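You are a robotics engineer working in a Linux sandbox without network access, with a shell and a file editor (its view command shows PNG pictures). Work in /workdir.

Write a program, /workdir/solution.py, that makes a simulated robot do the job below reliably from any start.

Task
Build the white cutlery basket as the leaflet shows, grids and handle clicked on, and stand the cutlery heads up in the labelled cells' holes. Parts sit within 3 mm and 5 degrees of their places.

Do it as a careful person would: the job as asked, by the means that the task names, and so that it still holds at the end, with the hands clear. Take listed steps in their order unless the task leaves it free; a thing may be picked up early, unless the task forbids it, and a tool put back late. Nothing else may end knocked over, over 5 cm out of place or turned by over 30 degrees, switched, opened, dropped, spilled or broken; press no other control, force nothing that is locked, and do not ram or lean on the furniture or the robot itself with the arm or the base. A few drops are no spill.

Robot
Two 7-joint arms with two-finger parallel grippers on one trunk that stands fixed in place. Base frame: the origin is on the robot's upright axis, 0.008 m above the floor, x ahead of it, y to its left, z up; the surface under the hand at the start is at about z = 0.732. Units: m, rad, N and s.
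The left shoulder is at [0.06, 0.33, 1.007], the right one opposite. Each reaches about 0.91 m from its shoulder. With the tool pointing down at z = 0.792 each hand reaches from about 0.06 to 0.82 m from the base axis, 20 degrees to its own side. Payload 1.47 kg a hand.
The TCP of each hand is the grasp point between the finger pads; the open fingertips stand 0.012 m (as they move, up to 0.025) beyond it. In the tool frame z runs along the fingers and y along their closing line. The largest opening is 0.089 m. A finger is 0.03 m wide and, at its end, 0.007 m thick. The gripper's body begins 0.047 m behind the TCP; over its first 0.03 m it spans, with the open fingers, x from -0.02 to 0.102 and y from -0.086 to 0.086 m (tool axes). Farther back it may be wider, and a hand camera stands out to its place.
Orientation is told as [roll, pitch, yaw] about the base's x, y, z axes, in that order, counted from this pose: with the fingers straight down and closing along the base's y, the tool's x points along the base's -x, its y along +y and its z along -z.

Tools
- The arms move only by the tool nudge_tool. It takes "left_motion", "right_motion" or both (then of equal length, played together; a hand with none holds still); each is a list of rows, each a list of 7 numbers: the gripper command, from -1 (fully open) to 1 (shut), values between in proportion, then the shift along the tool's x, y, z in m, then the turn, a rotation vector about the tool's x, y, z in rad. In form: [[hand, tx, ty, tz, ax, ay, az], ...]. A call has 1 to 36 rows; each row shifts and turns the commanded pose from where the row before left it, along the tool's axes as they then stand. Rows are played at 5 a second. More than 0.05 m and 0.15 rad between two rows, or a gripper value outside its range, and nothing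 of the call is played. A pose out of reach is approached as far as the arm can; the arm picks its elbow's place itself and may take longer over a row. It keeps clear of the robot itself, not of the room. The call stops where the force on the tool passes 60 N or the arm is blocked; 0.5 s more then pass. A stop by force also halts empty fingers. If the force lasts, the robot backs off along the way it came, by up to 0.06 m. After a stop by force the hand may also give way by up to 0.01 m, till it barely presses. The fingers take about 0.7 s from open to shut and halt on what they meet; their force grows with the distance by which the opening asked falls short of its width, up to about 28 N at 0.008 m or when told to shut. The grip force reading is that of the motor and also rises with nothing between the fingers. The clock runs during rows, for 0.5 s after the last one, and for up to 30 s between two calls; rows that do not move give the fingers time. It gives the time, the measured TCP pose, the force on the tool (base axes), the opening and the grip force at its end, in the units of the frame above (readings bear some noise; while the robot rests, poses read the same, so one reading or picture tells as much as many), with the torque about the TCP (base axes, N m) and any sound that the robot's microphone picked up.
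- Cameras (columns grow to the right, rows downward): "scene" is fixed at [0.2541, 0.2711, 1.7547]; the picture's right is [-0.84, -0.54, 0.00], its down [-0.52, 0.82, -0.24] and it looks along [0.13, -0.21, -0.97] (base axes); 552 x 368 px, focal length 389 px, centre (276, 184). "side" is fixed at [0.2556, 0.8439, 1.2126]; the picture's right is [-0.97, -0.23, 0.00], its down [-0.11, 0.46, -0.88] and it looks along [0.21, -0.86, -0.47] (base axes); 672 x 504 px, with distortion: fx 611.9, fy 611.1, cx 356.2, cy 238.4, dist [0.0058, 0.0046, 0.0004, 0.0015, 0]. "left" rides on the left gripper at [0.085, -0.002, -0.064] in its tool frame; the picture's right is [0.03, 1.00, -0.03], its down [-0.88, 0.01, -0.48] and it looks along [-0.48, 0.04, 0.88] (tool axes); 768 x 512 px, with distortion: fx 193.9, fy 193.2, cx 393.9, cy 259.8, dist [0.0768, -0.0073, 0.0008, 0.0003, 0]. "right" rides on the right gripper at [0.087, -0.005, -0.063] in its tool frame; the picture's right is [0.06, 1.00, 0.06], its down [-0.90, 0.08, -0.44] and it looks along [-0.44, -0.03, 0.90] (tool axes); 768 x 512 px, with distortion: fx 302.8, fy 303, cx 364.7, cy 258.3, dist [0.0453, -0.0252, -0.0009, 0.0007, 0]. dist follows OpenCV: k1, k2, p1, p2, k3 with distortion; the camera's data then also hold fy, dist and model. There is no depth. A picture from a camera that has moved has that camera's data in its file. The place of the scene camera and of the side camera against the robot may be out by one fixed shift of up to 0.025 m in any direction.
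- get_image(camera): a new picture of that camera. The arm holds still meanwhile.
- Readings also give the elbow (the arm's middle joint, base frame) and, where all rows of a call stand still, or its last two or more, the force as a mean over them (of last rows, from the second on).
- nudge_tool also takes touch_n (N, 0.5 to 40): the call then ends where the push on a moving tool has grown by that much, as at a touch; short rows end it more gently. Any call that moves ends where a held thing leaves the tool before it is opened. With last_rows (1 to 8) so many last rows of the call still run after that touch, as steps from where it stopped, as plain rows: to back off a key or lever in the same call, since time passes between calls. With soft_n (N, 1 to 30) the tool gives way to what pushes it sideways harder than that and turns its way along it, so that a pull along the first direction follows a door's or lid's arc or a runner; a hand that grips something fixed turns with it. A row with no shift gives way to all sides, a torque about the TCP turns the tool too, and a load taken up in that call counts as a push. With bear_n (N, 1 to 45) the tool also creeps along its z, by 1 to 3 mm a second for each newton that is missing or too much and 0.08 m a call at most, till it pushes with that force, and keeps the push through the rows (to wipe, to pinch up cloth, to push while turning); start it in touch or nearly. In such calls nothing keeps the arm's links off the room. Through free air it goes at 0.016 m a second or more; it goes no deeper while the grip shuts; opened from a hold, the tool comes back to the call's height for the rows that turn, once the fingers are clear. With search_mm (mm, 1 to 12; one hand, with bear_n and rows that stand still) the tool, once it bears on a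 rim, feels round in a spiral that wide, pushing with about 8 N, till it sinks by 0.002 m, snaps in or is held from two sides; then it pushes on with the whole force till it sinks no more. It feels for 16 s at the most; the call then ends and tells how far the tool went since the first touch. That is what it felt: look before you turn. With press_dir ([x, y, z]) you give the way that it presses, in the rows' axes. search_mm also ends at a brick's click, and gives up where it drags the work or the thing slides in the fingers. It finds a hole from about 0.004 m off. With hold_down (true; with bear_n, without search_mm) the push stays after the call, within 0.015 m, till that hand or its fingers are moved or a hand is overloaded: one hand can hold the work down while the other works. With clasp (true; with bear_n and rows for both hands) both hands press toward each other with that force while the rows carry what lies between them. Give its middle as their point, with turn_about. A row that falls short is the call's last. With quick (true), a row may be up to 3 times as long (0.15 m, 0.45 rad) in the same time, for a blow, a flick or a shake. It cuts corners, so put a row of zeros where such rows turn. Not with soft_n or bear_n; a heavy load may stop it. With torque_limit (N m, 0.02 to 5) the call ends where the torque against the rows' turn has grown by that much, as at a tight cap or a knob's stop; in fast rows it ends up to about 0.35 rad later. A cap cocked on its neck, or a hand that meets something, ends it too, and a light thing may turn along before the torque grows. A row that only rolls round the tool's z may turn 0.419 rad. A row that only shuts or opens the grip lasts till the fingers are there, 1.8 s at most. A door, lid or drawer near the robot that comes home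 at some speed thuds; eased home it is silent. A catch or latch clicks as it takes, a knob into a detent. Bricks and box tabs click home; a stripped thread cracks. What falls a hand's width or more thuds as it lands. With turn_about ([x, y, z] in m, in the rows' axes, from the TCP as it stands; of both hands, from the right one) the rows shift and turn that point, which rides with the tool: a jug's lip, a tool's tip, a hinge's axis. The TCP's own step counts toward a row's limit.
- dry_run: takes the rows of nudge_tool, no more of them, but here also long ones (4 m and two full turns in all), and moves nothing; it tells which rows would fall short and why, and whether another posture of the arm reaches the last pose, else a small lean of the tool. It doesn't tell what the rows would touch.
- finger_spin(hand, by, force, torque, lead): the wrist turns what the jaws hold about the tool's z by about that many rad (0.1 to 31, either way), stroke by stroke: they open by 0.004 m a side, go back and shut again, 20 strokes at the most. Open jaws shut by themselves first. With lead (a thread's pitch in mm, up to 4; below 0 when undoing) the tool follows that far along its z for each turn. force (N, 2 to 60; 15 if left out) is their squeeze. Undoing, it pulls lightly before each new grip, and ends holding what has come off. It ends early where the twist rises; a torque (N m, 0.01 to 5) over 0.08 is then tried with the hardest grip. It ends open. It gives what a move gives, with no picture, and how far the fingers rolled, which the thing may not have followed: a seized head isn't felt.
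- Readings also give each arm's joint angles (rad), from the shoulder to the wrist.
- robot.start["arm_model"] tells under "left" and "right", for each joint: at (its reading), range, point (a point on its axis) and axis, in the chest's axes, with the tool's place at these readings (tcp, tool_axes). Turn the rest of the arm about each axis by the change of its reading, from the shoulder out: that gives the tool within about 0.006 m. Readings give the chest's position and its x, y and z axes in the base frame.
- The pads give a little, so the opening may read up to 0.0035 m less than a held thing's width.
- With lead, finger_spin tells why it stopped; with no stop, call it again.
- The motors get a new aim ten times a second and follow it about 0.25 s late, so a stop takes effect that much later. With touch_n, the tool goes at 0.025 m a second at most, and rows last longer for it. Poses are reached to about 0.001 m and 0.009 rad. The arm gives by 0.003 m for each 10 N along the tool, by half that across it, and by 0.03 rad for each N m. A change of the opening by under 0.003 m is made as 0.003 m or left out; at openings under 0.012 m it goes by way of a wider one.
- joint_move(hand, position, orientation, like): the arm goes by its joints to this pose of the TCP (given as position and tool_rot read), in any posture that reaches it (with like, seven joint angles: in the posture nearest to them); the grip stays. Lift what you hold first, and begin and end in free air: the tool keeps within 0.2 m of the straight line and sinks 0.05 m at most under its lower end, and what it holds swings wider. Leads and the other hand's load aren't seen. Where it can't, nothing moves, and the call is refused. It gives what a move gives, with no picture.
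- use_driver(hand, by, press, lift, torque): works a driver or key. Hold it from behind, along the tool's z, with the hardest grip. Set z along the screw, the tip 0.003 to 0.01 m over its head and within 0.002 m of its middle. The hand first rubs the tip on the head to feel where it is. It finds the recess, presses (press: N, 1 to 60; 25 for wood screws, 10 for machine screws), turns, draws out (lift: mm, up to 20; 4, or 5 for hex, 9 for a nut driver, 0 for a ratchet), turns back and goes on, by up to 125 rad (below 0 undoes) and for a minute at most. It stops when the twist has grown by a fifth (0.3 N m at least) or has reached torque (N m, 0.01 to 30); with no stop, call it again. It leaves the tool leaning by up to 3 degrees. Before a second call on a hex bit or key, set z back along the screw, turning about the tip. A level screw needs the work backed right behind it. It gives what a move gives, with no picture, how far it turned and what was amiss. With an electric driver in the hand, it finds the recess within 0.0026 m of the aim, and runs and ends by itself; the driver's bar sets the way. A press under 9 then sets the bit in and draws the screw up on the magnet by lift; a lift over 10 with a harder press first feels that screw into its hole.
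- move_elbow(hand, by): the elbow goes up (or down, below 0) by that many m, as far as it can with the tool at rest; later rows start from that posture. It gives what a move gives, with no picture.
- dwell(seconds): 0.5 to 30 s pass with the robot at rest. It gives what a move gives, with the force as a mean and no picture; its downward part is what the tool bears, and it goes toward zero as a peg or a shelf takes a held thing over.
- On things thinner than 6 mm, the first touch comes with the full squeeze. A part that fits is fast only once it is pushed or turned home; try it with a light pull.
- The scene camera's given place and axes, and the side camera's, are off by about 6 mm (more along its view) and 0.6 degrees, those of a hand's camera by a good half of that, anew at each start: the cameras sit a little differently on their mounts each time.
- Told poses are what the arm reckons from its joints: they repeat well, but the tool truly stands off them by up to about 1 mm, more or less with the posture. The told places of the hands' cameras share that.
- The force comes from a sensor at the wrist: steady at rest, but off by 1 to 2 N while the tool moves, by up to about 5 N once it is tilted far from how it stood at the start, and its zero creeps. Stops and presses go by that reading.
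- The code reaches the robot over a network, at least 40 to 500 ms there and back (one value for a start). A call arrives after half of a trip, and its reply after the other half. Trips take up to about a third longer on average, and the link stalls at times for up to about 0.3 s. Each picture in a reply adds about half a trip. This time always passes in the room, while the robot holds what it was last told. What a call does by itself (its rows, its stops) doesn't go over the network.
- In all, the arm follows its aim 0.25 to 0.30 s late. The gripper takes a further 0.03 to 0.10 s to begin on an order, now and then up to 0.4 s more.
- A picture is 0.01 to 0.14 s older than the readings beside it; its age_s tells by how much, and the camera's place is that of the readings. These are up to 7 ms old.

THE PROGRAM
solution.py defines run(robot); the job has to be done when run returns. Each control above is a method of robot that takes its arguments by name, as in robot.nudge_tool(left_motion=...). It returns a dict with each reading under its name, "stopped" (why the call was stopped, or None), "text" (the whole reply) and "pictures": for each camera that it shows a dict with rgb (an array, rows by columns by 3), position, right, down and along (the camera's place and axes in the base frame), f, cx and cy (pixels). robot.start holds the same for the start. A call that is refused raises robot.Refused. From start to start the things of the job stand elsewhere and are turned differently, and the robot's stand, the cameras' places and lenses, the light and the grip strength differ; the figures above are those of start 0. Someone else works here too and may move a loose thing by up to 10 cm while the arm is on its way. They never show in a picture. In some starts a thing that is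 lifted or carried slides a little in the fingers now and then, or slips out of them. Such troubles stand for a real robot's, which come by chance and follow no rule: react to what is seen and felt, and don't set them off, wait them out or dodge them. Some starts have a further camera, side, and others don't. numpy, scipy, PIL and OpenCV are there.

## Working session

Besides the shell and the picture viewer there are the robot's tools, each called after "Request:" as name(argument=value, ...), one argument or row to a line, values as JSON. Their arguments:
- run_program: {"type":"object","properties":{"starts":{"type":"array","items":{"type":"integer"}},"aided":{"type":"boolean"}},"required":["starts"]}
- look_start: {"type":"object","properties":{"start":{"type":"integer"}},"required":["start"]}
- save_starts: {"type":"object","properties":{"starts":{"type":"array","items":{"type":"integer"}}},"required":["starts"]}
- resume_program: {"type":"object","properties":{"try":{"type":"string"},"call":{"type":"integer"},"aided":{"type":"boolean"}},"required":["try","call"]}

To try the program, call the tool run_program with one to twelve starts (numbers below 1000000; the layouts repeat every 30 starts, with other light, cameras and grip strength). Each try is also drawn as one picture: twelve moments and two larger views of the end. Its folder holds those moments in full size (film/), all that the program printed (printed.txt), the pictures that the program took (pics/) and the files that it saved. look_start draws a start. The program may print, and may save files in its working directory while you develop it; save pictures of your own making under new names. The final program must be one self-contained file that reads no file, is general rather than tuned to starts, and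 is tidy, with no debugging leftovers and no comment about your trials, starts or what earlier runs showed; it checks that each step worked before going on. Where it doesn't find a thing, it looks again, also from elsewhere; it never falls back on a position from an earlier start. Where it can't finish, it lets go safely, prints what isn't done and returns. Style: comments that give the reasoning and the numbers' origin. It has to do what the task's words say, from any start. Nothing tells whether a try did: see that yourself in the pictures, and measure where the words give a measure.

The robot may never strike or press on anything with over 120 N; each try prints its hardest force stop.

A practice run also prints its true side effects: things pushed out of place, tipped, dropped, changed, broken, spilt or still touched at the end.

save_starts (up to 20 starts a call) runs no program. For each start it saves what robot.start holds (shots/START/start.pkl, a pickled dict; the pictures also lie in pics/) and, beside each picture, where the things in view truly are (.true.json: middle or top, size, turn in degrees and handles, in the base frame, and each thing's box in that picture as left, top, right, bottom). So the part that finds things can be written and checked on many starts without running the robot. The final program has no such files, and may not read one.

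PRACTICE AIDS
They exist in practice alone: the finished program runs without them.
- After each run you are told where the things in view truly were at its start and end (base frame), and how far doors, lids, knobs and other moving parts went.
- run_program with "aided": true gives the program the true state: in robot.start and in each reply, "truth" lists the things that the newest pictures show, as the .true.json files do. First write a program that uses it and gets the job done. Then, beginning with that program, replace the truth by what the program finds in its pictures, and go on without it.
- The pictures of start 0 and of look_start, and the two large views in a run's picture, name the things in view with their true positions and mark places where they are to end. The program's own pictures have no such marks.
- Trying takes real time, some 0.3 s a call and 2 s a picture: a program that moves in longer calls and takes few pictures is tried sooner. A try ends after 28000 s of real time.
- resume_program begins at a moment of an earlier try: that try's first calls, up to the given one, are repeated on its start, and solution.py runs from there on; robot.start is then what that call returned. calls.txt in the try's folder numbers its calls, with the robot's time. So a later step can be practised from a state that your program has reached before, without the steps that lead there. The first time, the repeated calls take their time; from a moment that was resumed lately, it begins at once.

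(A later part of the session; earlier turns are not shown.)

```bash
cd /workdir && ls && wc -l src/*.py dev/*.py
```

```text
dev
dump.py
dump2.py
old
pics
runs
shots
solution.py
src
start0
v
   102 src/a_base.py
    63 src/b_kin.py
   295 src/c_shapes.py
   232 src/d_view.py
    97 src/e_basket.py
   235 src/f_scene.py
   111 src/g_arm.py
   192 src/h_rig.py
    83 src/i_plan.py
   183 src/j_fit.py
    81 src/k_job.py
    20 dev/c2.py
    63 dev/common.py
    22 dev/e1.py
     8 dev/e10.py
    28 dev/e2.py
    20 dev/e3.py
    16 dev/e4.py
    24 dev/e5.py
    23 dev/e6.py
    39 dev/e7.py
     9 dev/e8.py
     4 dev/e9.py
    12 dev/k0.py
    20 dev/k1.py
    21 dev/k2.py
    19 dev/layouts.py
    61 dev/lib0.py
    41 dev/lib1.py
    43 dev/lib2.py
    16 dev/mont.py
    17 dev/ortho0.py
    78 dev/spy.py
     8 dev/sub.py
    11 dev/t1.py
    13 dev/t10.py
    18 dev/t11.py
    16 dev/t12.py
    13 dev/t13.py
     9 dev/t14.py
    16 dev/t15.py
    14 dev/t16.py
    26 dev/t17.py
     5 dev/t18.py
     9 dev/t19.py
    32 dev/t2.py
     6 dev/t20.py
    11 dev/t21.py
    23 dev/t22.py
     5 dev/t23.py
    16 dev/t3.py
     5 dev/t4.py
     7 dev/t5.py
    43 dev/t6.py
    11 dev/t7.py
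    10 dev/t8.py
    20 dev/t9.py
  2625 total
```

```bash
cd /workdir && cat src/a_base.py src/b_kin.py src/c_shapes.py
```

```text
import collections
import contextlib
import copy
import functools
import itertools
import warnings

import cv2
import numpy as np
from scipy.spatial.transform import Rotation

MM = 0.001
EX, EY, EZ = np.eye(3)


class Trouble(Exception):
    """A step did not work; the message says what was seen or felt."""


# ----------------------------------------------------------------------------------------------
# Poses (4 x 4 matrices)
# ----------------------------------------------------------------------------------------------

def rot(vector):
    """Rotation matrix (or a stack of them) of a rotation vector."""
    return Rotation.from_rotvec(vector).as_matrix()


def rotvec(matrix):
    return Rotation.from_matrix(matrix[..., :3, :3]).as_rotvec()


def pose(place=(0, 0, 0), axes=np.eye(3)):
    T = np.eye(4)
    T[:3, :3], T[:3, 3] = axes, place
    return T


def shift(x=0.0, y=0.0, z=0.0):
    return pose((x, y, z))


def turn(axis, angle):
    return pose(axes=rot(np.asarray(axis) * angle))


def inv(T):
    return pose(-T[:3, :3].T @ T[:3, 3], T[:3, :3].T)


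def apply(T, points):
    return np.asarray(points, float) @ T[:3, :3].T + T[:3, 3]


def norm(v):
    return np.linalg.norm(v, axis=-1)


def unit(v):
    return v / np.maximum(norm(v), 1e-12)[..., None]


def apart(A, B):
    """Distance and angle between two poses."""
    return norm(A[:3, 3] - B[:3, 3]), norm(rotvec(inv(A) @ B))


def between(A, B, share):
    """The pose that lies this share of the straight way from A to B."""
    return pose(A[:3, 3] + share * (B[:3, 3] - A[:3, 3]), A[:3, :3] @ rot(share * rotvec(inv(A) @ B)))


def nudged(x):
    """The small move with the shift x[:3] and the turn x[3:6]."""
    return pose(x[:3], rot(x[3:6]))


def about(point, T):
    """The move T, with its turn made about this point."""
    return pose(point) @ T @ pose(-np.asarray(point))


def ramp(value, zero, one):
    return np.clip((value - zero) / (one - zero), 0, 1)


def lattice(*axes):
    return np.stack(np.meshgrid(*axes, indexing="ij"), -1).reshape(-1, len(axes))


def wrap(angle):
    return (angle + np.pi) % (2 * np.pi) - np.pi


def hand_pose(place, heading=0.0, lean=0.0):
    """Fingers down, the camera on the side that `heading` points to, the fingers leant that way.

    With heading 0 the camera is on the far side, which puts the last joint mid-range.
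    """
    return pose(place, rot(EZ * heading) @ rot(EX * np.pi) @ rot(EY * lean))


# ----------------------------------------------------------------------------------------------
# Arm geometry
# ----------------------------------------------------------------------------------------------

class Linkage:
    """One arm's joints (axes z y z y z y z when all read zero), with a closed-form inverse."""

    def __init__(self, model, chest):
        T, points, axes = np.eye(4), [], []
        for axis, point, angle in zip(model["axis"], model["point"], model["at"]):
            axes.append(T[:3, :3] @ axis)
            points.append(apply(T, point))
            T = T @ about(point, turn(unit(np.array(axis)), -angle))
        self.shoulder = points[1] + chest
        self.upper, self.fore = points[3] - points[1], points[5] - points[3]
        self.wrist = apply(T, model["tcp"]) - points[5]
        self.sign = np.round(np.sum(axes, axis=1))
        self.low, self.high = np.array(model["range"]).T

    def forward(self, q):
        """For rows of joint angles: tool poses, and balls (points, radii) that wrap the links."""
        q = np.atleast_2d(q) * self.sign
        frames = list(itertools.accumulate(
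            (rot(q[:, [i]] * (EY if i % 2 else EZ)) for i in range(7)), np.matmul))
        elbow = self.shoulder + frames[2] @ self.upper
        wrist = elbow + frames[3] @ self.fore
        tool = np.tile(np.eye(4), (len(q), 1, 1))
        tool[:, :3, :3], tool[:, :3, 3] = frames[6] @ rot(EZ * np.pi), wrist + frames[5] @ self.wrist
        # The forearm starts about 0.1 m to the right of the elbow and curves in toward the wrist.
        balls = [elbow, elbow + frames[3] @ [0, -0.1, 0], elbow + frames[3] @ [-0.06, -0.09, 0.12],
                 wrist - frames[3] @ [0, 0, 0.11], wrist, wrist + frames[4] @ [0, 0.06, 0],
                 tool[:, :3, 3] - 0.25 * tool[:, :3, 2], tool[:, :3, 3] - 0.17 * tool[:, :3, 2]]
        return tool, np.stack(balls, 1), np.array([0.06, 0.05, 0.04, 0.05, 0.05, 0.045, 0.05, 0.045])

    def inverse(self, T, margin=0.12):
        """All postures that reach T, this far inside the joint limits; the last joint is swept."""
        q7 = np.tile(np.arange(-3.0, 3.0, 0.02), 2)
        branch = np.repeat([1, -1], len(q7) // 2)
        hand = T[:3, :3] @ rot(-(q7 + np.pi)[:, None] * EZ)
        reach = T[:3, 3] - hand @ self.wrist - self.shoulder
        a, b = norm(self.upper), norm(self.fore)
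        bend = np.arccos(np.clip((norm(reach) ** 2 - a * a - b * b) / (2 * a * b), -1, 1))
        q4 = bend + np.arctan2(self.upper[0], self.upper[2]) - np.arctan2(self.fore[0], self.fore[2])
        knee = rot(q4[:, None] * EY)
        # Swing the bent arm onto the wrist, then about that line till joints 5 and 6 are square.
        own, line = unit(self.upper + knee @ self.fore), unit(reach)
        swing = rot(unit(np.cross(own, line)) * np.arccos(np.clip(np.sum(own * line, 1), -1, 1))[:, None])
        fore, pin = (swing @ knee)[:, :, 2], hand[:, :, 1]
        c = np.sum(fore * line, 1) * np.sum(pin * line, 1)
        u, v = np.sum(fore * pin, 1) - c, np.sum(np.cross(line, fore) * pin, 1)
        ratio = -c / np.maximum(np.hypot(u, v), 1e-9)
        upper = rot(line * (np.arctan2(v, u) + branch * np.arccos(np.clip(ratio, -1, 1)))[:, None]) @ swing
        rest = (upper @ knee).transpose(0, 2, 1) @ hand
        q = np.stack([np.arctan2(upper[:, 1, 2], upper[:, 0, 2]), np.arccos(np.clip(upper[:, 2, 2], -1, 1)),
                      np.arctan2(upper[:, 2, 1], -upper[:, 2, 0]), q4,
                      np.arctan2(-rest[:, 0, 1], rest[:, 1, 1]), np.arctan2(-rest[:, 2, 0], rest[:, 2, 2]), q7], 1)
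        q = q[(abs(ratio) <= 1) & (bend > 2 * margin)]
        twin = q.copy()
        twin[:, :3] = wrap(q[:, :3] * [1, -1, 1] + [np.pi, 0, np.pi])
        q = np.vstack([q, twin]) * self.sign
        return q[np.all((q > self.low + margin) & (q < self.high - margin), axis=1)]




# ----------------------------------------------------------------------------------------------
# Models of the kit and the hand
# ----------------------------------------------------------------------------------------------

# What an edge looks like, going outward across it.
OUTLINE, BRIGHT_INSIDE, DARK_INSIDE, ANY_STEP = 0, 1, -1, 2


def spaced(half, step):
    """Evenly spread offsets within +-half, about a step apart."""
    count = max(1, round(2 * half / step))
    return (np.arange(count) + 0.5) * 2 * half / count - half


class Shape:
    """A model made of boxes with rounded edges, round rod ends and marks drawn on its faces.

    Sizes are given in mm and multiplied by the scale. `colour` names the colour within its outline.
    """

    def __init__(self, scale=1.0, colour=None):
        self.unit, self.colour = scale * MM, colour
        self.boxes, self.ends, self.marks = [], [], []

    def box(self, centre, size, rounding=0.0):
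        self.boxes.append((np.array(centre) * self.unit, (np.array(size) / 2 - rounding) * self.unit,
                           rounding * self.unit))
        return self

    def _ellipse(self, centre, size):
        a, b = np.diag(size)[np.flatnonzero(size)] / 2
        angle = spaced(np.pi, 0.3)[:, None]
        radial, along = a * np.cos(angle) + b * np.sin(angle), b * np.cos(angle) - a * np.sin(angle)
        return (centre + radial) * self.unit, unit(along), unit(radial)

    def end(self, centre, diameter, facing):
        self.ends.append((*self._ellipse(centre, (diameter, diameter, 0)), facing))
        return self

    def oval(self, centre, size, facing, look):
        """An ellipse on a face; its size is 0 along `facing`."""
        self.marks.append((*self._ellipse(centre, size), facing, look))

    def frame(self, centre, size, facing, look):
        """A rectangle on a face; its size is 0 along `facing`."""
        for a, b in itertools.permutations(np.flatnonzero(size)):
            for side in (-1, 1) if size[a] > 6 else ():
                along, out = np.eye(3)[a], side * np.eye(3)[b]
                points = centre + out * size[b] / 2 + np.outer(spaced(size[a] / 2 - 1, 3), along)
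                self.marks.append((points * self.unit, along + 0 * points, out + 0 * points, facing, look))

    def edges(self, eye, up):
        """Rows of (point, tangent, outward, look) for the edges that face the eye.

        The light comes from above, so a face that looks up is brighter than the sides next to it.
        """
        rows = [np.zeros((0, 10))]
        if self.colour:
            points, along, one, two, rounding = self._box_edges
            out = unit(np.cross(along, eye - points))
            out *= np.sign(np.sum(out * (one + two), 1, keepdims=True))
            outline = np.all(out * (one + two) >= 0, axis=1)
            rows.append(np.column_stack([points + rounding * out, along, out, np.full(len(out), OUTLINE)])[outline])
            for top, side in ((one, two), (two, one)):
                crease = ((rounding[:, 0] == 0) & (top @ up > 0.8) & (np.sum(unit(eye - points) * top, 1) > 0.2)
                          & (np.sum(unit(eye - points) * side, 1) > 0.25))
                rows.append(np.column_stack([points, along, side - top, np.full(len(out), BRIGHT_INSIDE)])[crease])
        for points, along, out, facing in self.ends:
            rim = ((eye - points) @ facing > 0) != (np.sum((eye - points) * out, 1) > 0)
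            rows.append(np.column_stack([points, along, unit(out + facing), np.full(len(points), OUTLINE)])[rim])
        for points, along, out, facing, look in self.marks:
            faced = unit(eye - points) @ facing > 0.25
            rows.append(np.column_stack([points, along, out, np.full(len(points), look)])[faced])
        return np.vstack(rows)

    def _box_edges(self):
        """Points along the boxes' edges with their tangents, their two faces' normals and the rounding."""
        rows = []
        for (centre, half, rounding), a, s, t in itertools.product(self.boxes, range(3), (-1, 1), (-1, 1)):
            along, one, two = np.roll(np.diag([1, s, t]), a, axis=1)
            rows += [[*(centre + (one + two) * half + step * along), *along, *one, *two, rounding]
                     for step in spaced(half[a], 2.5 * MM) if half[a] > MM]
        return np.split(np.array(rows), [3, 6, 9, 12], axis=1)

    def entry(self, points, eye):
        """The share of the way from the eye to each point (in the shape's axes) that is free of it."""
        free = np.ones(len(points))
        way = (points - eye).T
        steep = 1 / np.where(abs(way) < 1e-9, 1e-9, way).copy()
        for centre, half, rounding in self.boxes:
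            core = half + 0.65 * rounding - 0.2 * MM  # a little small, so that its own edges show
            a, b = ((centre + side * core - eye)[:, None] * steep for side in (-1, 1))
            inward = np.minimum(a, b).max(0).clip(0)
            free = np.where(inward < np.minimum(np.maximum(a, b).min(0), free), inward, free)
        return free

    def hides(self, points, eye):
        return self.entry(points, eye) < 1

    def distance(self, points):
        """Distance of points (in the shape's axes) from its surface, negative inside."""
        gaps = []
        for centre, half, rounding in self.boxes:
            x, y, z = (abs(points[..., i] - centre[i]) - half[i] for i in range(3))
            outside = np.sqrt(x.clip(0) ** 2 + y.clip(0) ** 2 + z.clip(0) ** 2)
            gaps.append(outside + np.maximum(np.maximum(x, y), z).clip(max=0) - rounding)
        return np.min(gaps, axis=0)

    def skin(self):
        """Points along the boxes' edges, 6 mm apart: closer than a finger is thick."""
        points = []
        for (centre, half, rounding), a, s, t in itertools.product(self.boxes, range(3), (-1, 1), (-1, 1)):
            length = half[a] + rounding
            steps = np.linspace(-length, length, int(length / 0.003) + 2)
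            points.append(centre + np.roll([0, s, t], a) * (half + 0.8 * rounding) + np.outer(steps, np.eye(3)[a]))
        return np.vstack(points)


WIDEST = 0.0887


def fingertip(gap):
    """How far the fingertips stand beyond the TCP; they swing on an arc (found by touching a top)."""
    return 0.0244 - 2.35 * (gap - 0.018) ** 2


@functools.lru_cache(maxsize=64)
def hand_shape(gap, margin=0.0, with_camera=True):
    """The gripper in tool axes, as measured in pictures from the other hand; margin in mm."""
    shape, tip, half = Shape(), fingertip(gap) / MM, gap / MM / 2

    def block(*spans):
        shape.box(np.mean(spans, axis=1), np.ptp(spans, axis=1) + 2 * margin)

    for side in (-1, 1):
        block((-15, 15), side * np.array([half, half + 8.5]), (tip - 15, tip))
        block((-15, 15), side * np.array([half, half + 13.5]), (tip - 42, tip - 15))
        block((-15, 15), side * np.array([half - 2, half + 24]), (tip - 60, tip - 42))
        block((-15, 15), side * np.array([half / 2, 55 + 0.74 * half]), (-85, tip - 54))
    block((-30, 30), (-51, 51), (-80, -37))
    block((-58, 38), (-50, 50), (-150, -78))
    block((-45, 45), (-55, 55), (-290, -150))
    if with_camera:
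        block((72, 112), (-15, 15), (-100, -60))
        block((38, 80), (-8, 8), (-125, -90))
    return shape


def open_fingertips():
    shape = Shape(colour="black")
    for side in (-1, 1):
        shape.box((0, side * (WIDEST / MM + 9) / 2, 4.2), (30, 9, 16), 2)
    return shape


# The kit's drawing sizes in mm. One common factor, measured on the basket, scales all of them.
# The basket's axes: origin under its middle, y along it, x toward the side with the sockets.
RIM = np.array([51.6, 255.2, 81.2])
WALL, FLOOR = 3.0, 3.7
SLOT_Y, CELL_Y, HOLE_Y = 42.3, 84.5, 20.6
SOCKET = np.array([32.8, 42.6, 73.2])
HANDLE_SEAT = 45.8
PLUG, GRID_TOP = 6.1, 17.3
ROD = 104.5
BOARD, BOARD_X = np.array([305.8, 745.5, 11.6]), -38.0


def basket_shape(scale):
    shape = Shape(scale)
    width, length, height = RIM
    shape.frame((0, 0, height), (width, length, 0), EZ, BRIGHT_INSIDE)
    shape.frame((0, 0, height), (width - 2 * WALL, length - 2 * WALL, 0), EZ, DARK_INSIDE)
    shape.box((0, 0, FLOOR / 2), (width, length, FLOOR))
    for side in (-1, 1):
        shape.box((side * (width - WALL) / 2, 0, height / 2), (WALL, length, height))
        shape.box((0, side * (length - WALL) / 2, height / 2), (width, WALL, height))
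        shape.box(SOCKET * [1, side, 1] - [0, 0, 16], (15, 15, 32))
        shape.oval(SOCKET * [1, side, 1], (15, 15, 0), EZ, BRIGHT_INSIDE)
    return shape


def board_shape(scale):
    """The board's wooden holders, in the basket's axes."""
    shape = Shape(scale)
    for side in (-1, 1):
        shape.box((0, side * 129.5, 9), (76, 35, 18))
        shape.box((67, 271.5 + side * SOCKET[1], 10.5), (20, 20, 21))
    for y in (165.5, 177.7, 208.8, 221):
        shape.box((-37.5, y, 7.5), (49, 7, 15))
    for x in (-129, -51, -4):
        shape.box((x, -258, 7), (8, 220, 14))
    return shape


Grip = collections.namedtuple("Grip", "T width cost")


class Kind:
    """One sort of part. Its axes are the basket's when it is fitted; its origin goes in first.

    `mouth` is how far over its seat it first meets the basket, below `guided` the basket guides
    it, and `play` is how far off it may come (all given in mm).
    """

    def __init__(self, name, shape, middle, mouth, guided, play, snaps=False, head=None):
        self.name, self.shape, self.snaps, self.head = name, shape, snaps, head
        self.middle = EZ * middle * shape.unit
        self.mouth, self.guided, self.play = mouth * shape.unit, guided * shape.unit, play * MM
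        self.twins = [np.eye(4), turn(EZ, np.pi)]
        self.laid = rot(EY * -np.pi / 2) if head else np.eye(3)
        self.grips = []

    def offset(self, A, B):
        """How far the part's farthest point moves between two poses, not counting turns onto itself."""
        skin = self.shape.skin[::7]
        return min(norm(apply(A @ twin, skin) - apply(B, skin)).max() for twin in self.twins)

    def pinch(self, point, past, closing, approach, width, cost):
        """Allow a grip whose fingertips end `past` mm beyond the point, with the camera either side."""
        width = width * self.shape.unit
        place = np.array(point) * self.shape.unit + approach * (past * MM - fingertip(width))
        for y in (closing, -closing):
            self.grips.append(Grip(pose(place, np.column_stack([np.cross(y, approach), y, approach])), width, cost))


# Upright grips are best; leaning ones reach farther. The pads stay flat on the part either way.
LEANS = np.radians([0, 12, -12, 24, -24, 36, -36, 48, -48, 58, -58, 68, -68])


def divider_kind(scale):
    kind = Kind("divider", Shape(scale, "grey").box((0, 0, 38.2), (45, 4, 76.4)), 38.2, RIM[2] - FLOOR, 63, 1.1)
    kind.twins += [T @ about(kind.middle, turn(EY, np.pi)) for T in kind.twins]
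    for lean in LEANS:
        kind.pinch((0, 0, 76.4 - 9), 9 * np.cos(2 * lean).clip(0.4), EY, rot(EY * lean) @ -EZ, 4, abs(lean))
    for side in (-1, 1):  # lying flat, it is taken by its edges
        kind.pinch((0, 0, 76.4 - 12), 1.3, EX, side * EY, 45, 2)
    return kind


def grid_kind(scale):
    shape = Shape(scale, "teal").box((0, 0, (PLUG + GRID_TOP) / 2), (51.6, 83.5, GRID_TOP - PLUG))
    shape.box((0, 0, PLUG / 2), (45, 78, PLUG))
    for side in (-1, 1):
        shape.oval((0, side * HOLE_Y, GRID_TOP), (14.5, 14.5, 0), EZ, DARK_INSIDE)
        shape.oval((0, side * HOLE_Y, 0), (14.5, 14.5, 0), -EZ, DARK_INSIDE)
    kind = Kind("grid", shape, (PLUG + GRID_TOP) / 2, PLUG, 3.2, 0.7, snaps=True)
    for lean, y in itertools.product(LEANS, (0, 12, -12, 24, -24)):
        # The plate is as wide as the rim, so the fingers' lowest corner ends 1.5 mm over its underside.
        tips = (0, y + 15 * np.sin(lean) * np.cos(lean), PLUG + 1.5 + 15 * abs(np.sin(lean)) / scale)
        kind.pinch(tips, 0, EX, rot(EX * lean) @ -EZ, 51.6, 1.5 * abs(lean) + abs(y) / 40)
        if abs(lean) < 0.3:  # on the table, right beside the board, only its top 5 mm can be had
            kind.pinch(tips, -5, EX, rot(EX * lean) @ -EZ, 51.6, 3 + 5 * abs(lean) + abs(y) / 40)
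    return kind


def handle_kind(scale):
    shape = Shape(scale, "teal").box((0, 0, 89.4), (11.4, 98, 18), 3.5)
    kind = Kind("handle", shape, 89.4, RIM[2] - PLUG + GRID_TOP - HANDLE_SEAT, 21, 1.8, snaps=True)
    for y in (-SOCKET[1], SOCKET[1]):
        shape.box((0, y, 44), (7.2, 7.2, 88), 3.6).end((0, y, 0), 4.5, -EZ)
        for lean in np.radians([50, -50, 70, -70, 90, -90]):  # by a leg, if it lies flat or far off
            kind.pinch((0, y, 60), 4 + 15 * np.cos(lean), EY, rot(EY * lean) @ -EZ, 7.2, 3)
    for lean in LEANS:
        kind.pinch((0, 0, 89.4), 11, EX, rot(EX * lean) @ -EZ, 11.4, abs(lean))
    return kind


def cutlery_kind(scale, name, colour, neck, head_width, head_length):
    shape = Shape(scale, colour).box((0, 0, ROD / 2), (11.2, 11.2, ROD), 5.6)
    shape.end((0, 0, 0), 7, -EZ).end((0, 0, ROD), 7, EZ)
    head, middle = Shape(scale), ROD + neck + head_length / 2
    head.box((0, 0, ROD + neck / 2), (2, 5.5, neck)).box((0, 0, middle), (4, head_width, head_length))
    for facing in (EX, -EX):
        head.frame(facing + EZ * (ROD + neck / 2), (0, 5.5, neck), facing, ANY_STEP)
        mark = head.frame if name == "fork" else head.oval
        mark(2 * facing + EZ * middle, (0, head_width, head_length), facing, ANY_STEP)
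    top = RIM[2] - PLUG + GRID_TOP - FLOOR
    kind = Kind(name, shape, ROD / 2, top, top - 12, 2.0, head=head)
    # At 68 mm the fingers just clear the rack's upper rail, which leaves the shortest fall.
    for z, past, lean, roll in itertools.product((68, 50), (9, 4.5), (0, 0.12, -0.12, 0.24, -0.24),
                                                 (0, 0.2, -0.2, 0.4, -0.4, 0.7, -0.7)):
        for axes in (rot(EZ * roll), rot(EZ * (roll + np.pi))):
            kind.pinch((0, 0, z), past, axes @ EY, axes @ rot(EY * lean) @ EX, 11.2,
                       (68 - z) / 12 + (9 - past) / 5 + abs(lean) + abs(roll))
    return kind


def kit(scale):
    return [divider_kind(scale), grid_kind(scale), handle_kind(scale),
            cutlery_kind(scale, "fork", "blue", 30, 22, 50), cutlery_kind(scale, "spoon", "red", 23.5, 34.4, 53),
            cutlery_kind(scale, "teaspoon", "yellow", 11, 23.9, 36)]
```

```bash
cd /workdir && cat src/d_view.py src/e_basket.py
```

```text
# ----------------------------------------------------------------------------------------------
# Pictures and model fitting
# ----------------------------------------------------------------------------------------------

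# How far a camera's told seat and the told pose of a tool may be out (shift, turn).
SEAT_ERROR = [0.004] * 3 + [0.005] * 3
TOOL_ERROR = [0.0003] * 3 + [0.0007] * 3


class Camera:
    """What is learnt about a camera during the job: its true seat and how it shows colours."""

    def __init__(self):
        self.fix = np.eye(4)
        self.gain = np.ones(3, np.float32)
        self.wood = self.table = None


def told_place(picture):
    axes = np.column_stack([picture["right"], picture["down"], picture["along"]])
    return pose(picture["position"], rot(rotvec(axes)))


class View:
    """One picture from the hand at `tool`; `blinds` are the hands' (shape, pose) pairs."""

    def __init__(self, picture, camera, tool, blinds):
        self.rgb = np.asarray(picture["rgb"], np.float32)
        self.camera, self.tool, self.blinds = camera, tool, blinds
        self.told = told_place(picture)
        self.focal = np.array([picture["f"], picture.get("fy", picture["f"])], np.float32)
        self.centre = np.array([picture["cx"], picture["cy"]], np.float32) - 0.5
        self.lens = [float(k) for k in picture.get("dist", np.zeros(5))]

    @property
    def T(self):
        return self.told @ self.camera.fix

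    def changed(self, **values):
        view = copy.copy(self)
        vars(view).update(values)
        return view

    def pixels(self, points):
        """Pixels of points in camera axes; far off the picture where the lens model folds back."""
        x, y = (points[..., i] / np.maximum(points[..., 2], 1e-3) for i in (0, 1))
        k1, k2, p1, p2, k3 = self.lens
        r = x * x + y * y
        gain = 1 + r * (k1 + r * (k2 + r * k3))
        uv = np.stack([x * gain + 2 * p1 * x * y + p2 * (r + 2 * x * x),
                       y * gain + p1 * (r + 2 * y * y) + 2 * p2 * x * y], -1) * self.focal + self.centre
        uv[(r > 4) | (1 + r * (3 * k1 + 5 * r * k2) < 0.6)] = -1000
        return uv

    def project(self, points):
        return self.pixels(apply(inv(self.T), points))

    def holds(self, uv, border=2):
        height, width = self.rgb.shape[:2]
        return (abs(uv[..., 0] - width / 2) < width / 2 - border) & (abs(uv[..., 1] - height / 2) < height / 2 - border)

    def shows(self, points, bodies=()):
        """Which points are in the picture and behind neither a hand nor these (shape, pose) pairs."""
        shown = self.holds(self.project(points))
        for shape, T in [*bodies, *self.blinds]:
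            shown[shown] = ~shape.hides(apply(inv(T), points[shown]), apply(inv(T), self.T[:3, 3]))
        return shown

    def depths(self, bodies):
        """For each pixel, how deep (up to 1 m) it sees before a hand or one of the bodies is in the way."""
        height, width = self.rgb.shape[:2]
        bent = (lattice(np.arange(1.5, height, 4), np.arange(1.5, width, 4))[:, ::-1] - self.centre) / self.focal
        rays = cv2.undistortPoints(bent[:, None], np.eye(3), np.array(self.lens))[:, 0]
        ends = apply(self.T, np.column_stack([rays, np.ones(len(rays))]))
        depths = np.min([shape.entry(apply(inv(T), ends), apply(inv(T), self.T[:3, 3]))
                         for shape, T in [*bodies, *self.blinds]], axis=0)
        return cv2.resize(depths.reshape(height // 4, -1).astype(np.float32), (width, height),
                          interpolation=cv2.INTER_NEAREST)

    def colours(self, uv):
        """White-balanced colours at a 2-d array of pixels."""
        return cv2.remap(self.rgb, uv.astype(np.float32), None, cv2.INTER_LINEAR) * self.camera.gain

    def on_level(self, points, z):
        """Where the lines of sight to these points pass the height z."""
        eye = self.T[:3, 3]
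        return eye + (points - eye) * ((z - eye[2]) / (points[..., 2:] - eye[2]))


def sample(views, points, bodies=()):
    """The colours of these points in all the pictures that show them."""
    return np.vstack([view.colours(view.project(points)[None])[0][view.shows(points, bodies)] for view in views])


def excess(rgb, a, b):
    """By what share of the brightest channel one channel tops another."""
    return (rgb[..., a] - rgb[..., b]) / (brightness(rgb) + 10)


def brightness(rgb):
    return np.maximum(np.maximum(rgb[..., 0], rgb[..., 1]), rgb[..., 2])


def tint(rgb, colour, camera):
    """A figure that grows toward the named colour, even where blur mixes it with its surroundings."""
    if colour == "black":
        return -brightness(rgb) / 255
    if colour == "grey":
        return -np.maximum(abs(excess(rgb, 0, 2)), abs(excess(rgb, 1, 0)))
    if colour in ("teal", "blue"):  # weighted by brightness, so that glare and shade leave it alike
        return excess(rgb, 2, 0) * np.sqrt(brightness(rgb) / brightness(camera.wood))
    return excess(rgb, 0, 1 if colour == "red" else 2)


def likeness(rgb, colour, camera):
    """How much a 2-d array of white-balanced colours looks like the named one, from 0 to 1.

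    The table is greenish and the wood yellowish, so grey, teal and yellow are judged against them.
    """
    def hue_near(degrees, spread):
        return ramp(abs((hue - degrees + 180) % 360 - 180), spread + 6, spread - 2)

    if colour == "black":
        return ramp(brightness(rgb), 90, 50)
    hue, saturation, value = cv2.split(cv2.cvtColor(rgb.astype(np.float32), cv2.COLOR_RGB2HSV))
    own, table, wood = (tint(c, colour, camera) for c in (rgb, camera.table, camera.wood))
    if colour == "grey":
        tinged = np.maximum(excess(rgb, 0, 2) / excess(camera.wood, 0, 2),
                            excess(rgb, 1, 0) / excess(camera.table, 1, 0))
        return ramp(tinged, 0.8, 0.4) * ramp(saturation, 0.4, 0.25) * ramp(value / brightness(camera.wood), 1.1, 0.8)
    if colour == "teal":
        return hue_near(187, 23) * ramp(own - max(table, 0.05), 0.04, 0.12)
    if colour == "yellow":
        return hue_near(52, 14) * ramp(own - wood, 0.08, 0.2)
    return hue_near({"blue": 226, "red": 352}[colour], 20) * ramp(saturation, 0.2, 0.38) * ramp(value, 20, 40)


Edges = collections.namedtuple("Edges", "points normals places clarity lengths reach")


def find_edges(view, shape, seen_as, others, reach):
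    """Look up to `reach` mm across each visible model edge for the picture's edge.

    seen_as takes model points into camera axes. For each model point it returns the edge's normal
    in the picture, where along it the edge was found and how clearly (0 to 1), how much the point
    counts (less where points crowd in the picture) and the reach in px.
    """
    eye = np.linalg.inv(seen_as)[:3, 3]
    rows = shape.edges(eye, (view.T @ seen_as)[2, :3])
    rows = rows[~shape.hides(rows[:, :3], eye)]
    rows = rows[view.shows(apply(view.T @ seen_as, rows[:, :3]), others)]
    if len(rows):
        points = apply(seen_as, rows[:, :3])
        reach = np.clip(round(reach * MM * view.focal[0] / np.median(points[:, 2])), 2, 25)
        rows = rows[view.holds(view.pixels(points), reach + 4)]
    if not len(rows):
        return Edges(np.zeros((0, 3)), np.zeros((0, 2)), *np.zeros((4, 0)))
    uv, ahead, outside = (view.pixels(apply(seen_as, rows[:, :3] + 0.1 * MM * d))
                          for d in (0, rows[:, 3:6], rows[:, 6:9]))
    along, look = unit(ahead - uv), rows[:, 9:]
    normals = along[:, ::-1] * [1, -1]
    normals *= np.sign(np.sum(normals * (outside - uv), 1, keepdims=True))
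    offsets = np.arange(-reach - 2.5, reach + 2.6, 0.5)
    line = uv[:, None] + offsets[:, None] * normals[:, None]
    profile = sum(view.colours(line + side * along[:, None]) for side in (-1, 0, 1)) / 3
    slope = profile[:, 4:-6] - profile[:, 6:-4]
    # Blue counts most in brightness: there the white rim differs most from the wood.
    strength = np.where(abs(look) == 1, look * (slope @ [0.3, 0.6, 0.8]), norm(slope))
    score = strength.clip(0)
    if shape.colour:  # colour is more blurred than brightness, so it is read 2.5 px to either side
        like, own = likeness(profile, shape.colour, view.camera), tint(profile, shape.colour, view.camera)
        fitting = np.maximum(like[:, :-10] * (1 - 0.7 * like[:, 10:]), 0.7 * ramp(own[:, :-10] - own[:, 10:], 0.03, 0.15))
        score = np.where(look == OUTLINE, score * fitting, score)
    peak = (strength[:, 1:-1] >= strength[:, :-2]) & (strength[:, 1:-1] > strength[:, 2:])
    score, offsets = score[:, 1:-1] * peak, offsets[6:-6]
    best, row = np.argmax(np.sqrt(score) * np.exp(-(offsets / reach) ** 2), 1), np.arange(len(rows))
    before, top, after = (strength[row, best + i] for i in range(3))
    found = offsets[best] + np.clip(0.25 * (before - after) / np.minimum(before - 2 * top + after, -1e-6), -0.3, 0.3)
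    # Grain makes steps of up to 3 grey levels a pixel; from 10 on an edge is certain.
    return Edges(rows[:, :3], normals, np.sum(normals * uv, 1) + found, ramp(score[row, best], 3, 10),
                 ramp(norm(ahead - uv), 0, 0.12), np.full(len(rows), reach))


def solve(misfit, x, spread, cut, weight=1.0):
    """Robust Gauss-Newton steps on a misfit in px; `spread` is how far from 0 x is expected."""
    spread, here = np.asarray(spread, float), misfit(x)
    slopes = np.stack([misfit(x + 1e-6 * e) - here for e in np.eye(len(x))], 1) / 1e-6
    slopes[norm(slopes) > 1e6] = 0
    for _ in range(5):
        error = misfit(x)
        weighted = slopes.T * (weight / (1 + (error / cut) ** 2) ** 2)
        x = x - np.linalg.solve(weighted @ slopes + np.diag(spread ** -2), weighted @ error + x / spread ** 2)
    return x


def fit_edges(terms, placing, spread, reaches, x=None):
    """Fit the unknowns x so that the models' edges lie on those of the pictures.

    terms are (view, shape, things that may hide it); placing(x) gives each term's matrix from
    model to camera axes. Returns x and, for each term, how many edge points fit and how many showed.
    """
    def misfits(x):
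        return [np.sum(term[0].pixels(apply(M, edges.points)) * edges.normals, 1) - edges.places
                for term, M, edges in zip(terms, placing(x), found)]

    x = np.zeros(len(spread)) if x is None else x
    for reach in reaches:
        found = [find_edges(view, shape, M, others, reach) for (view, shape, others), M in zip(terms, placing(x))]
        x = solve(lambda x: np.concatenate(misfits(x)), x, spread, np.concatenate([e.reach for e in found]) / 2,
                  np.concatenate([e.clarity * e.lengths for e in found]))
    return x, np.array([(e.lengths @ ((abs(error) < e.reach / 2) & (e.clarity > 0.2)), e.lengths.sum())
                        for error, e in zip(misfits(x), found)])


def share(counts):
    """The share of edge points that fit; a few points alone prove little."""
    fitting, showing = np.reshape(counts, (-1, 2)).sum(0)
    return fitting / (showing + 5)


def fit_pose(shape, T, views, others, reaches, spread, pivot):
    """Fit one shape's pose; `spread` is the expected shift and turn of `pivot`, a frame in the shape."""
    seen_as, back = [inv(view.T) @ T @ pivot for view in views], inv(pivot)

    def placing(x):
        move = nudged(x) @ back
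        return [M @ move for M in seen_as]

    x, counts = fit_edges([(view, shape, others) for view in views], placing, spread, reaches)
    return T @ pivot @ nudged(x) @ back, counts


# ----------------------------------------------------------------------------------------------
# Finding the board and the basket, and calibrating the hand cameras on the basket's rim
# ----------------------------------------------------------------------------------------------

RIM_CORNERS = np.array([(x * (RIM[0] - WALL) / 2, y * (RIM[1] - WALL) / 2, RIM[2])
                        for x in (-1, 1) for y in (-1, 1)]) * MM


def level_map(views, feature, frame, size, cell):
    """A feature of the pictures' colours, mapped onto the x-y plane of `frame`."""
    x, y = (spaced(s / 2, cell) for s in size)
    points = apply(frame, np.stack([*np.meshgrid(x, y, indexing="ij"), np.zeros((len(x), len(y)))], -1))
    total, count = 0.0, 0.0
    for view in views:
        shown = view.shows(points.reshape(-1, 3)).reshape(points.shape[:2])
        total, count = total + shown * feature(view.colours(view.project(points))), count + shown
    return (total / np.maximum(count, 1)).astype(np.float32), points.reshape(-1, 3)


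def match_pattern(image, pattern, half, cell, angle):
    """Score and cell at which a rectangular pattern, turned by angle, best fits a level map.

    pattern(x, y) is positive where the feature should be high and negative where it should be low.
    """
    c, s = np.cos(angle), np.sin(angle)
    cells = np.ceil(abs(np.array([[c, s], [s, c]])) @ half / cell)
    x, y = np.meshgrid(*(np.arange(-n, n + 1) * cell for n in cells), indexing="ij")
    u, v = abs(c * x + s * y), abs(c * y - s * x)
    kernel = pattern(u, v) * ((u < half[0]) & (v < half[1]))
    kernel = kernel.clip(0) / kernel.clip(0).sum() - kernel.clip(max=0) / kernel.clip(max=0).sum()
    score = cv2.filter2D(image, -1, kernel.astype(np.float32), borderType=cv2.BORDER_REPLICATE)
    return score.max(), score.argmax()


def find_board(views, z):
    """The wooden rectangle on the green table: a score from 0 to 1, and the basket's rough pose."""
    def wooden(c):
        return ramp(c[..., 0] - c[..., 2], 0, 40) * (c[..., 0] > 0.9 * c[..., 1])

    def board(x, y):
        return np.where((x < half[0]) & (y < half[1]), 1.0, -1.0)

    cell, half = 0.005, BOARD[:2] * MM / 2
    image, points = level_map(views, wooden, shift(0.55, 0, z), (1.0, 1.5), cell)
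    (score, place), angle = max((match_pattern(image, board, half + 0.04, cell, a), a)
                                for a in np.radians(np.arange(-45, 46)))
    return score, pose(points[place], rot(EZ * angle)) @ shift(-BOARD_X * MM)


def rim_corners(view, guess):
    """Pixels of the corners of the thin white rim, which is sought within a few cm of the guess."""
    def match(size, angle):
        def rim(x, y):  # the short ends count thrice, or they would not fix its length
            off = abs(np.maximum(x - half[0], y - half[1]))
            return np.clip(1.5 - off / MM, -1, 1) * (off < 0.0045) * np.where(y > half[1] - 0.006, 3, 1)

        half = size * RIM_CORNERS[-1, :2]
        return match_pattern(image, rim, half + 0.005, MM, angle), size, angle

    image, points = level_map([view], lambda c: c.min(-1), guess @ shift(z=RIM[2] * MM), (0.15, 0.38), MM)
    (_, place), size, angle = max(match(size, angle) for size in np.arange(0.86, 1.15, 0.012)
                                  for angle in np.radians(np.arange(-4, 4.1, 0.8)))
    return view.project(apply(pose(points[place], guess[:3, :3] @ rot(EZ * angle)), RIM_CORNERS * [size, size, 0]))


def calibrate(close, far, guess):
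    """The basket's pose and scale, and the worst camera's share of rim edges that fit.

    It also corrects the cameras' seats, by the rim and by the open fingers that each camera sees.
    Close pictures show the whole rim and start the fit; far ones tell the scale from the distance.
    """
    def basket(x):
        return guess @ pose(x[:3], rot(EZ * x[3]))

    def placing(x):
        scaled = basket(x) @ np.diag([1 + x[4]] * 3 + [1])
        moves = [nudged(move) for move in x[5:].reshape(-1, 6)]
        hands = [inv(view.told @ moves[cameras.index(view.camera)]) @ view.tool for view in views]
        return [hand @ off @ inv(view.tool) @ scaled for hand, off, view in zip(hands, moves[2:], views)] + hands

    def corner_misfit(x):
        return np.ravel([view.pixels(apply(M, RIM_CORNERS)) - uv for view, M, uv in zip(close, placing(x), corners)])

    views, corners = close + far, [rim_corners(view, guess) for view in close]
    cameras = list(dict.fromkeys(view.camera for view in views))
    spread = [0.05, 0.05, 0.05, 0.1, 0.05] + 2 * SEAT_ERROR + len(views) * TOOL_ERROR
    x, rim, fingers = np.zeros(len(spread)), basket_shape(1.0), open_fingertips()
    for cut in (100, 20, 5):
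        x = solve(corner_misfit, x, spread, cut)
    terms = [(view, rim, []) for view in views] + [(view.changed(blinds=[]), fingers, []) for view in views]
    x, counts = fit_edges(terms, placing, spread, (5, 3, 3, 2, 1.5, 1.5), x)
    for view, off in zip(views, x[17:].reshape(-1, 6)):
        view.camera.fix = nudged(x[5 + 6 * cameras.index(view.camera):])
        view.told = view.tool @ inv(view.tool @ nudged(off)) @ view.told
    return basket(x), 1 + x[4], min(share([c for c, v in zip(counts, views) if v.camera is camera]) for camera in cameras)
```

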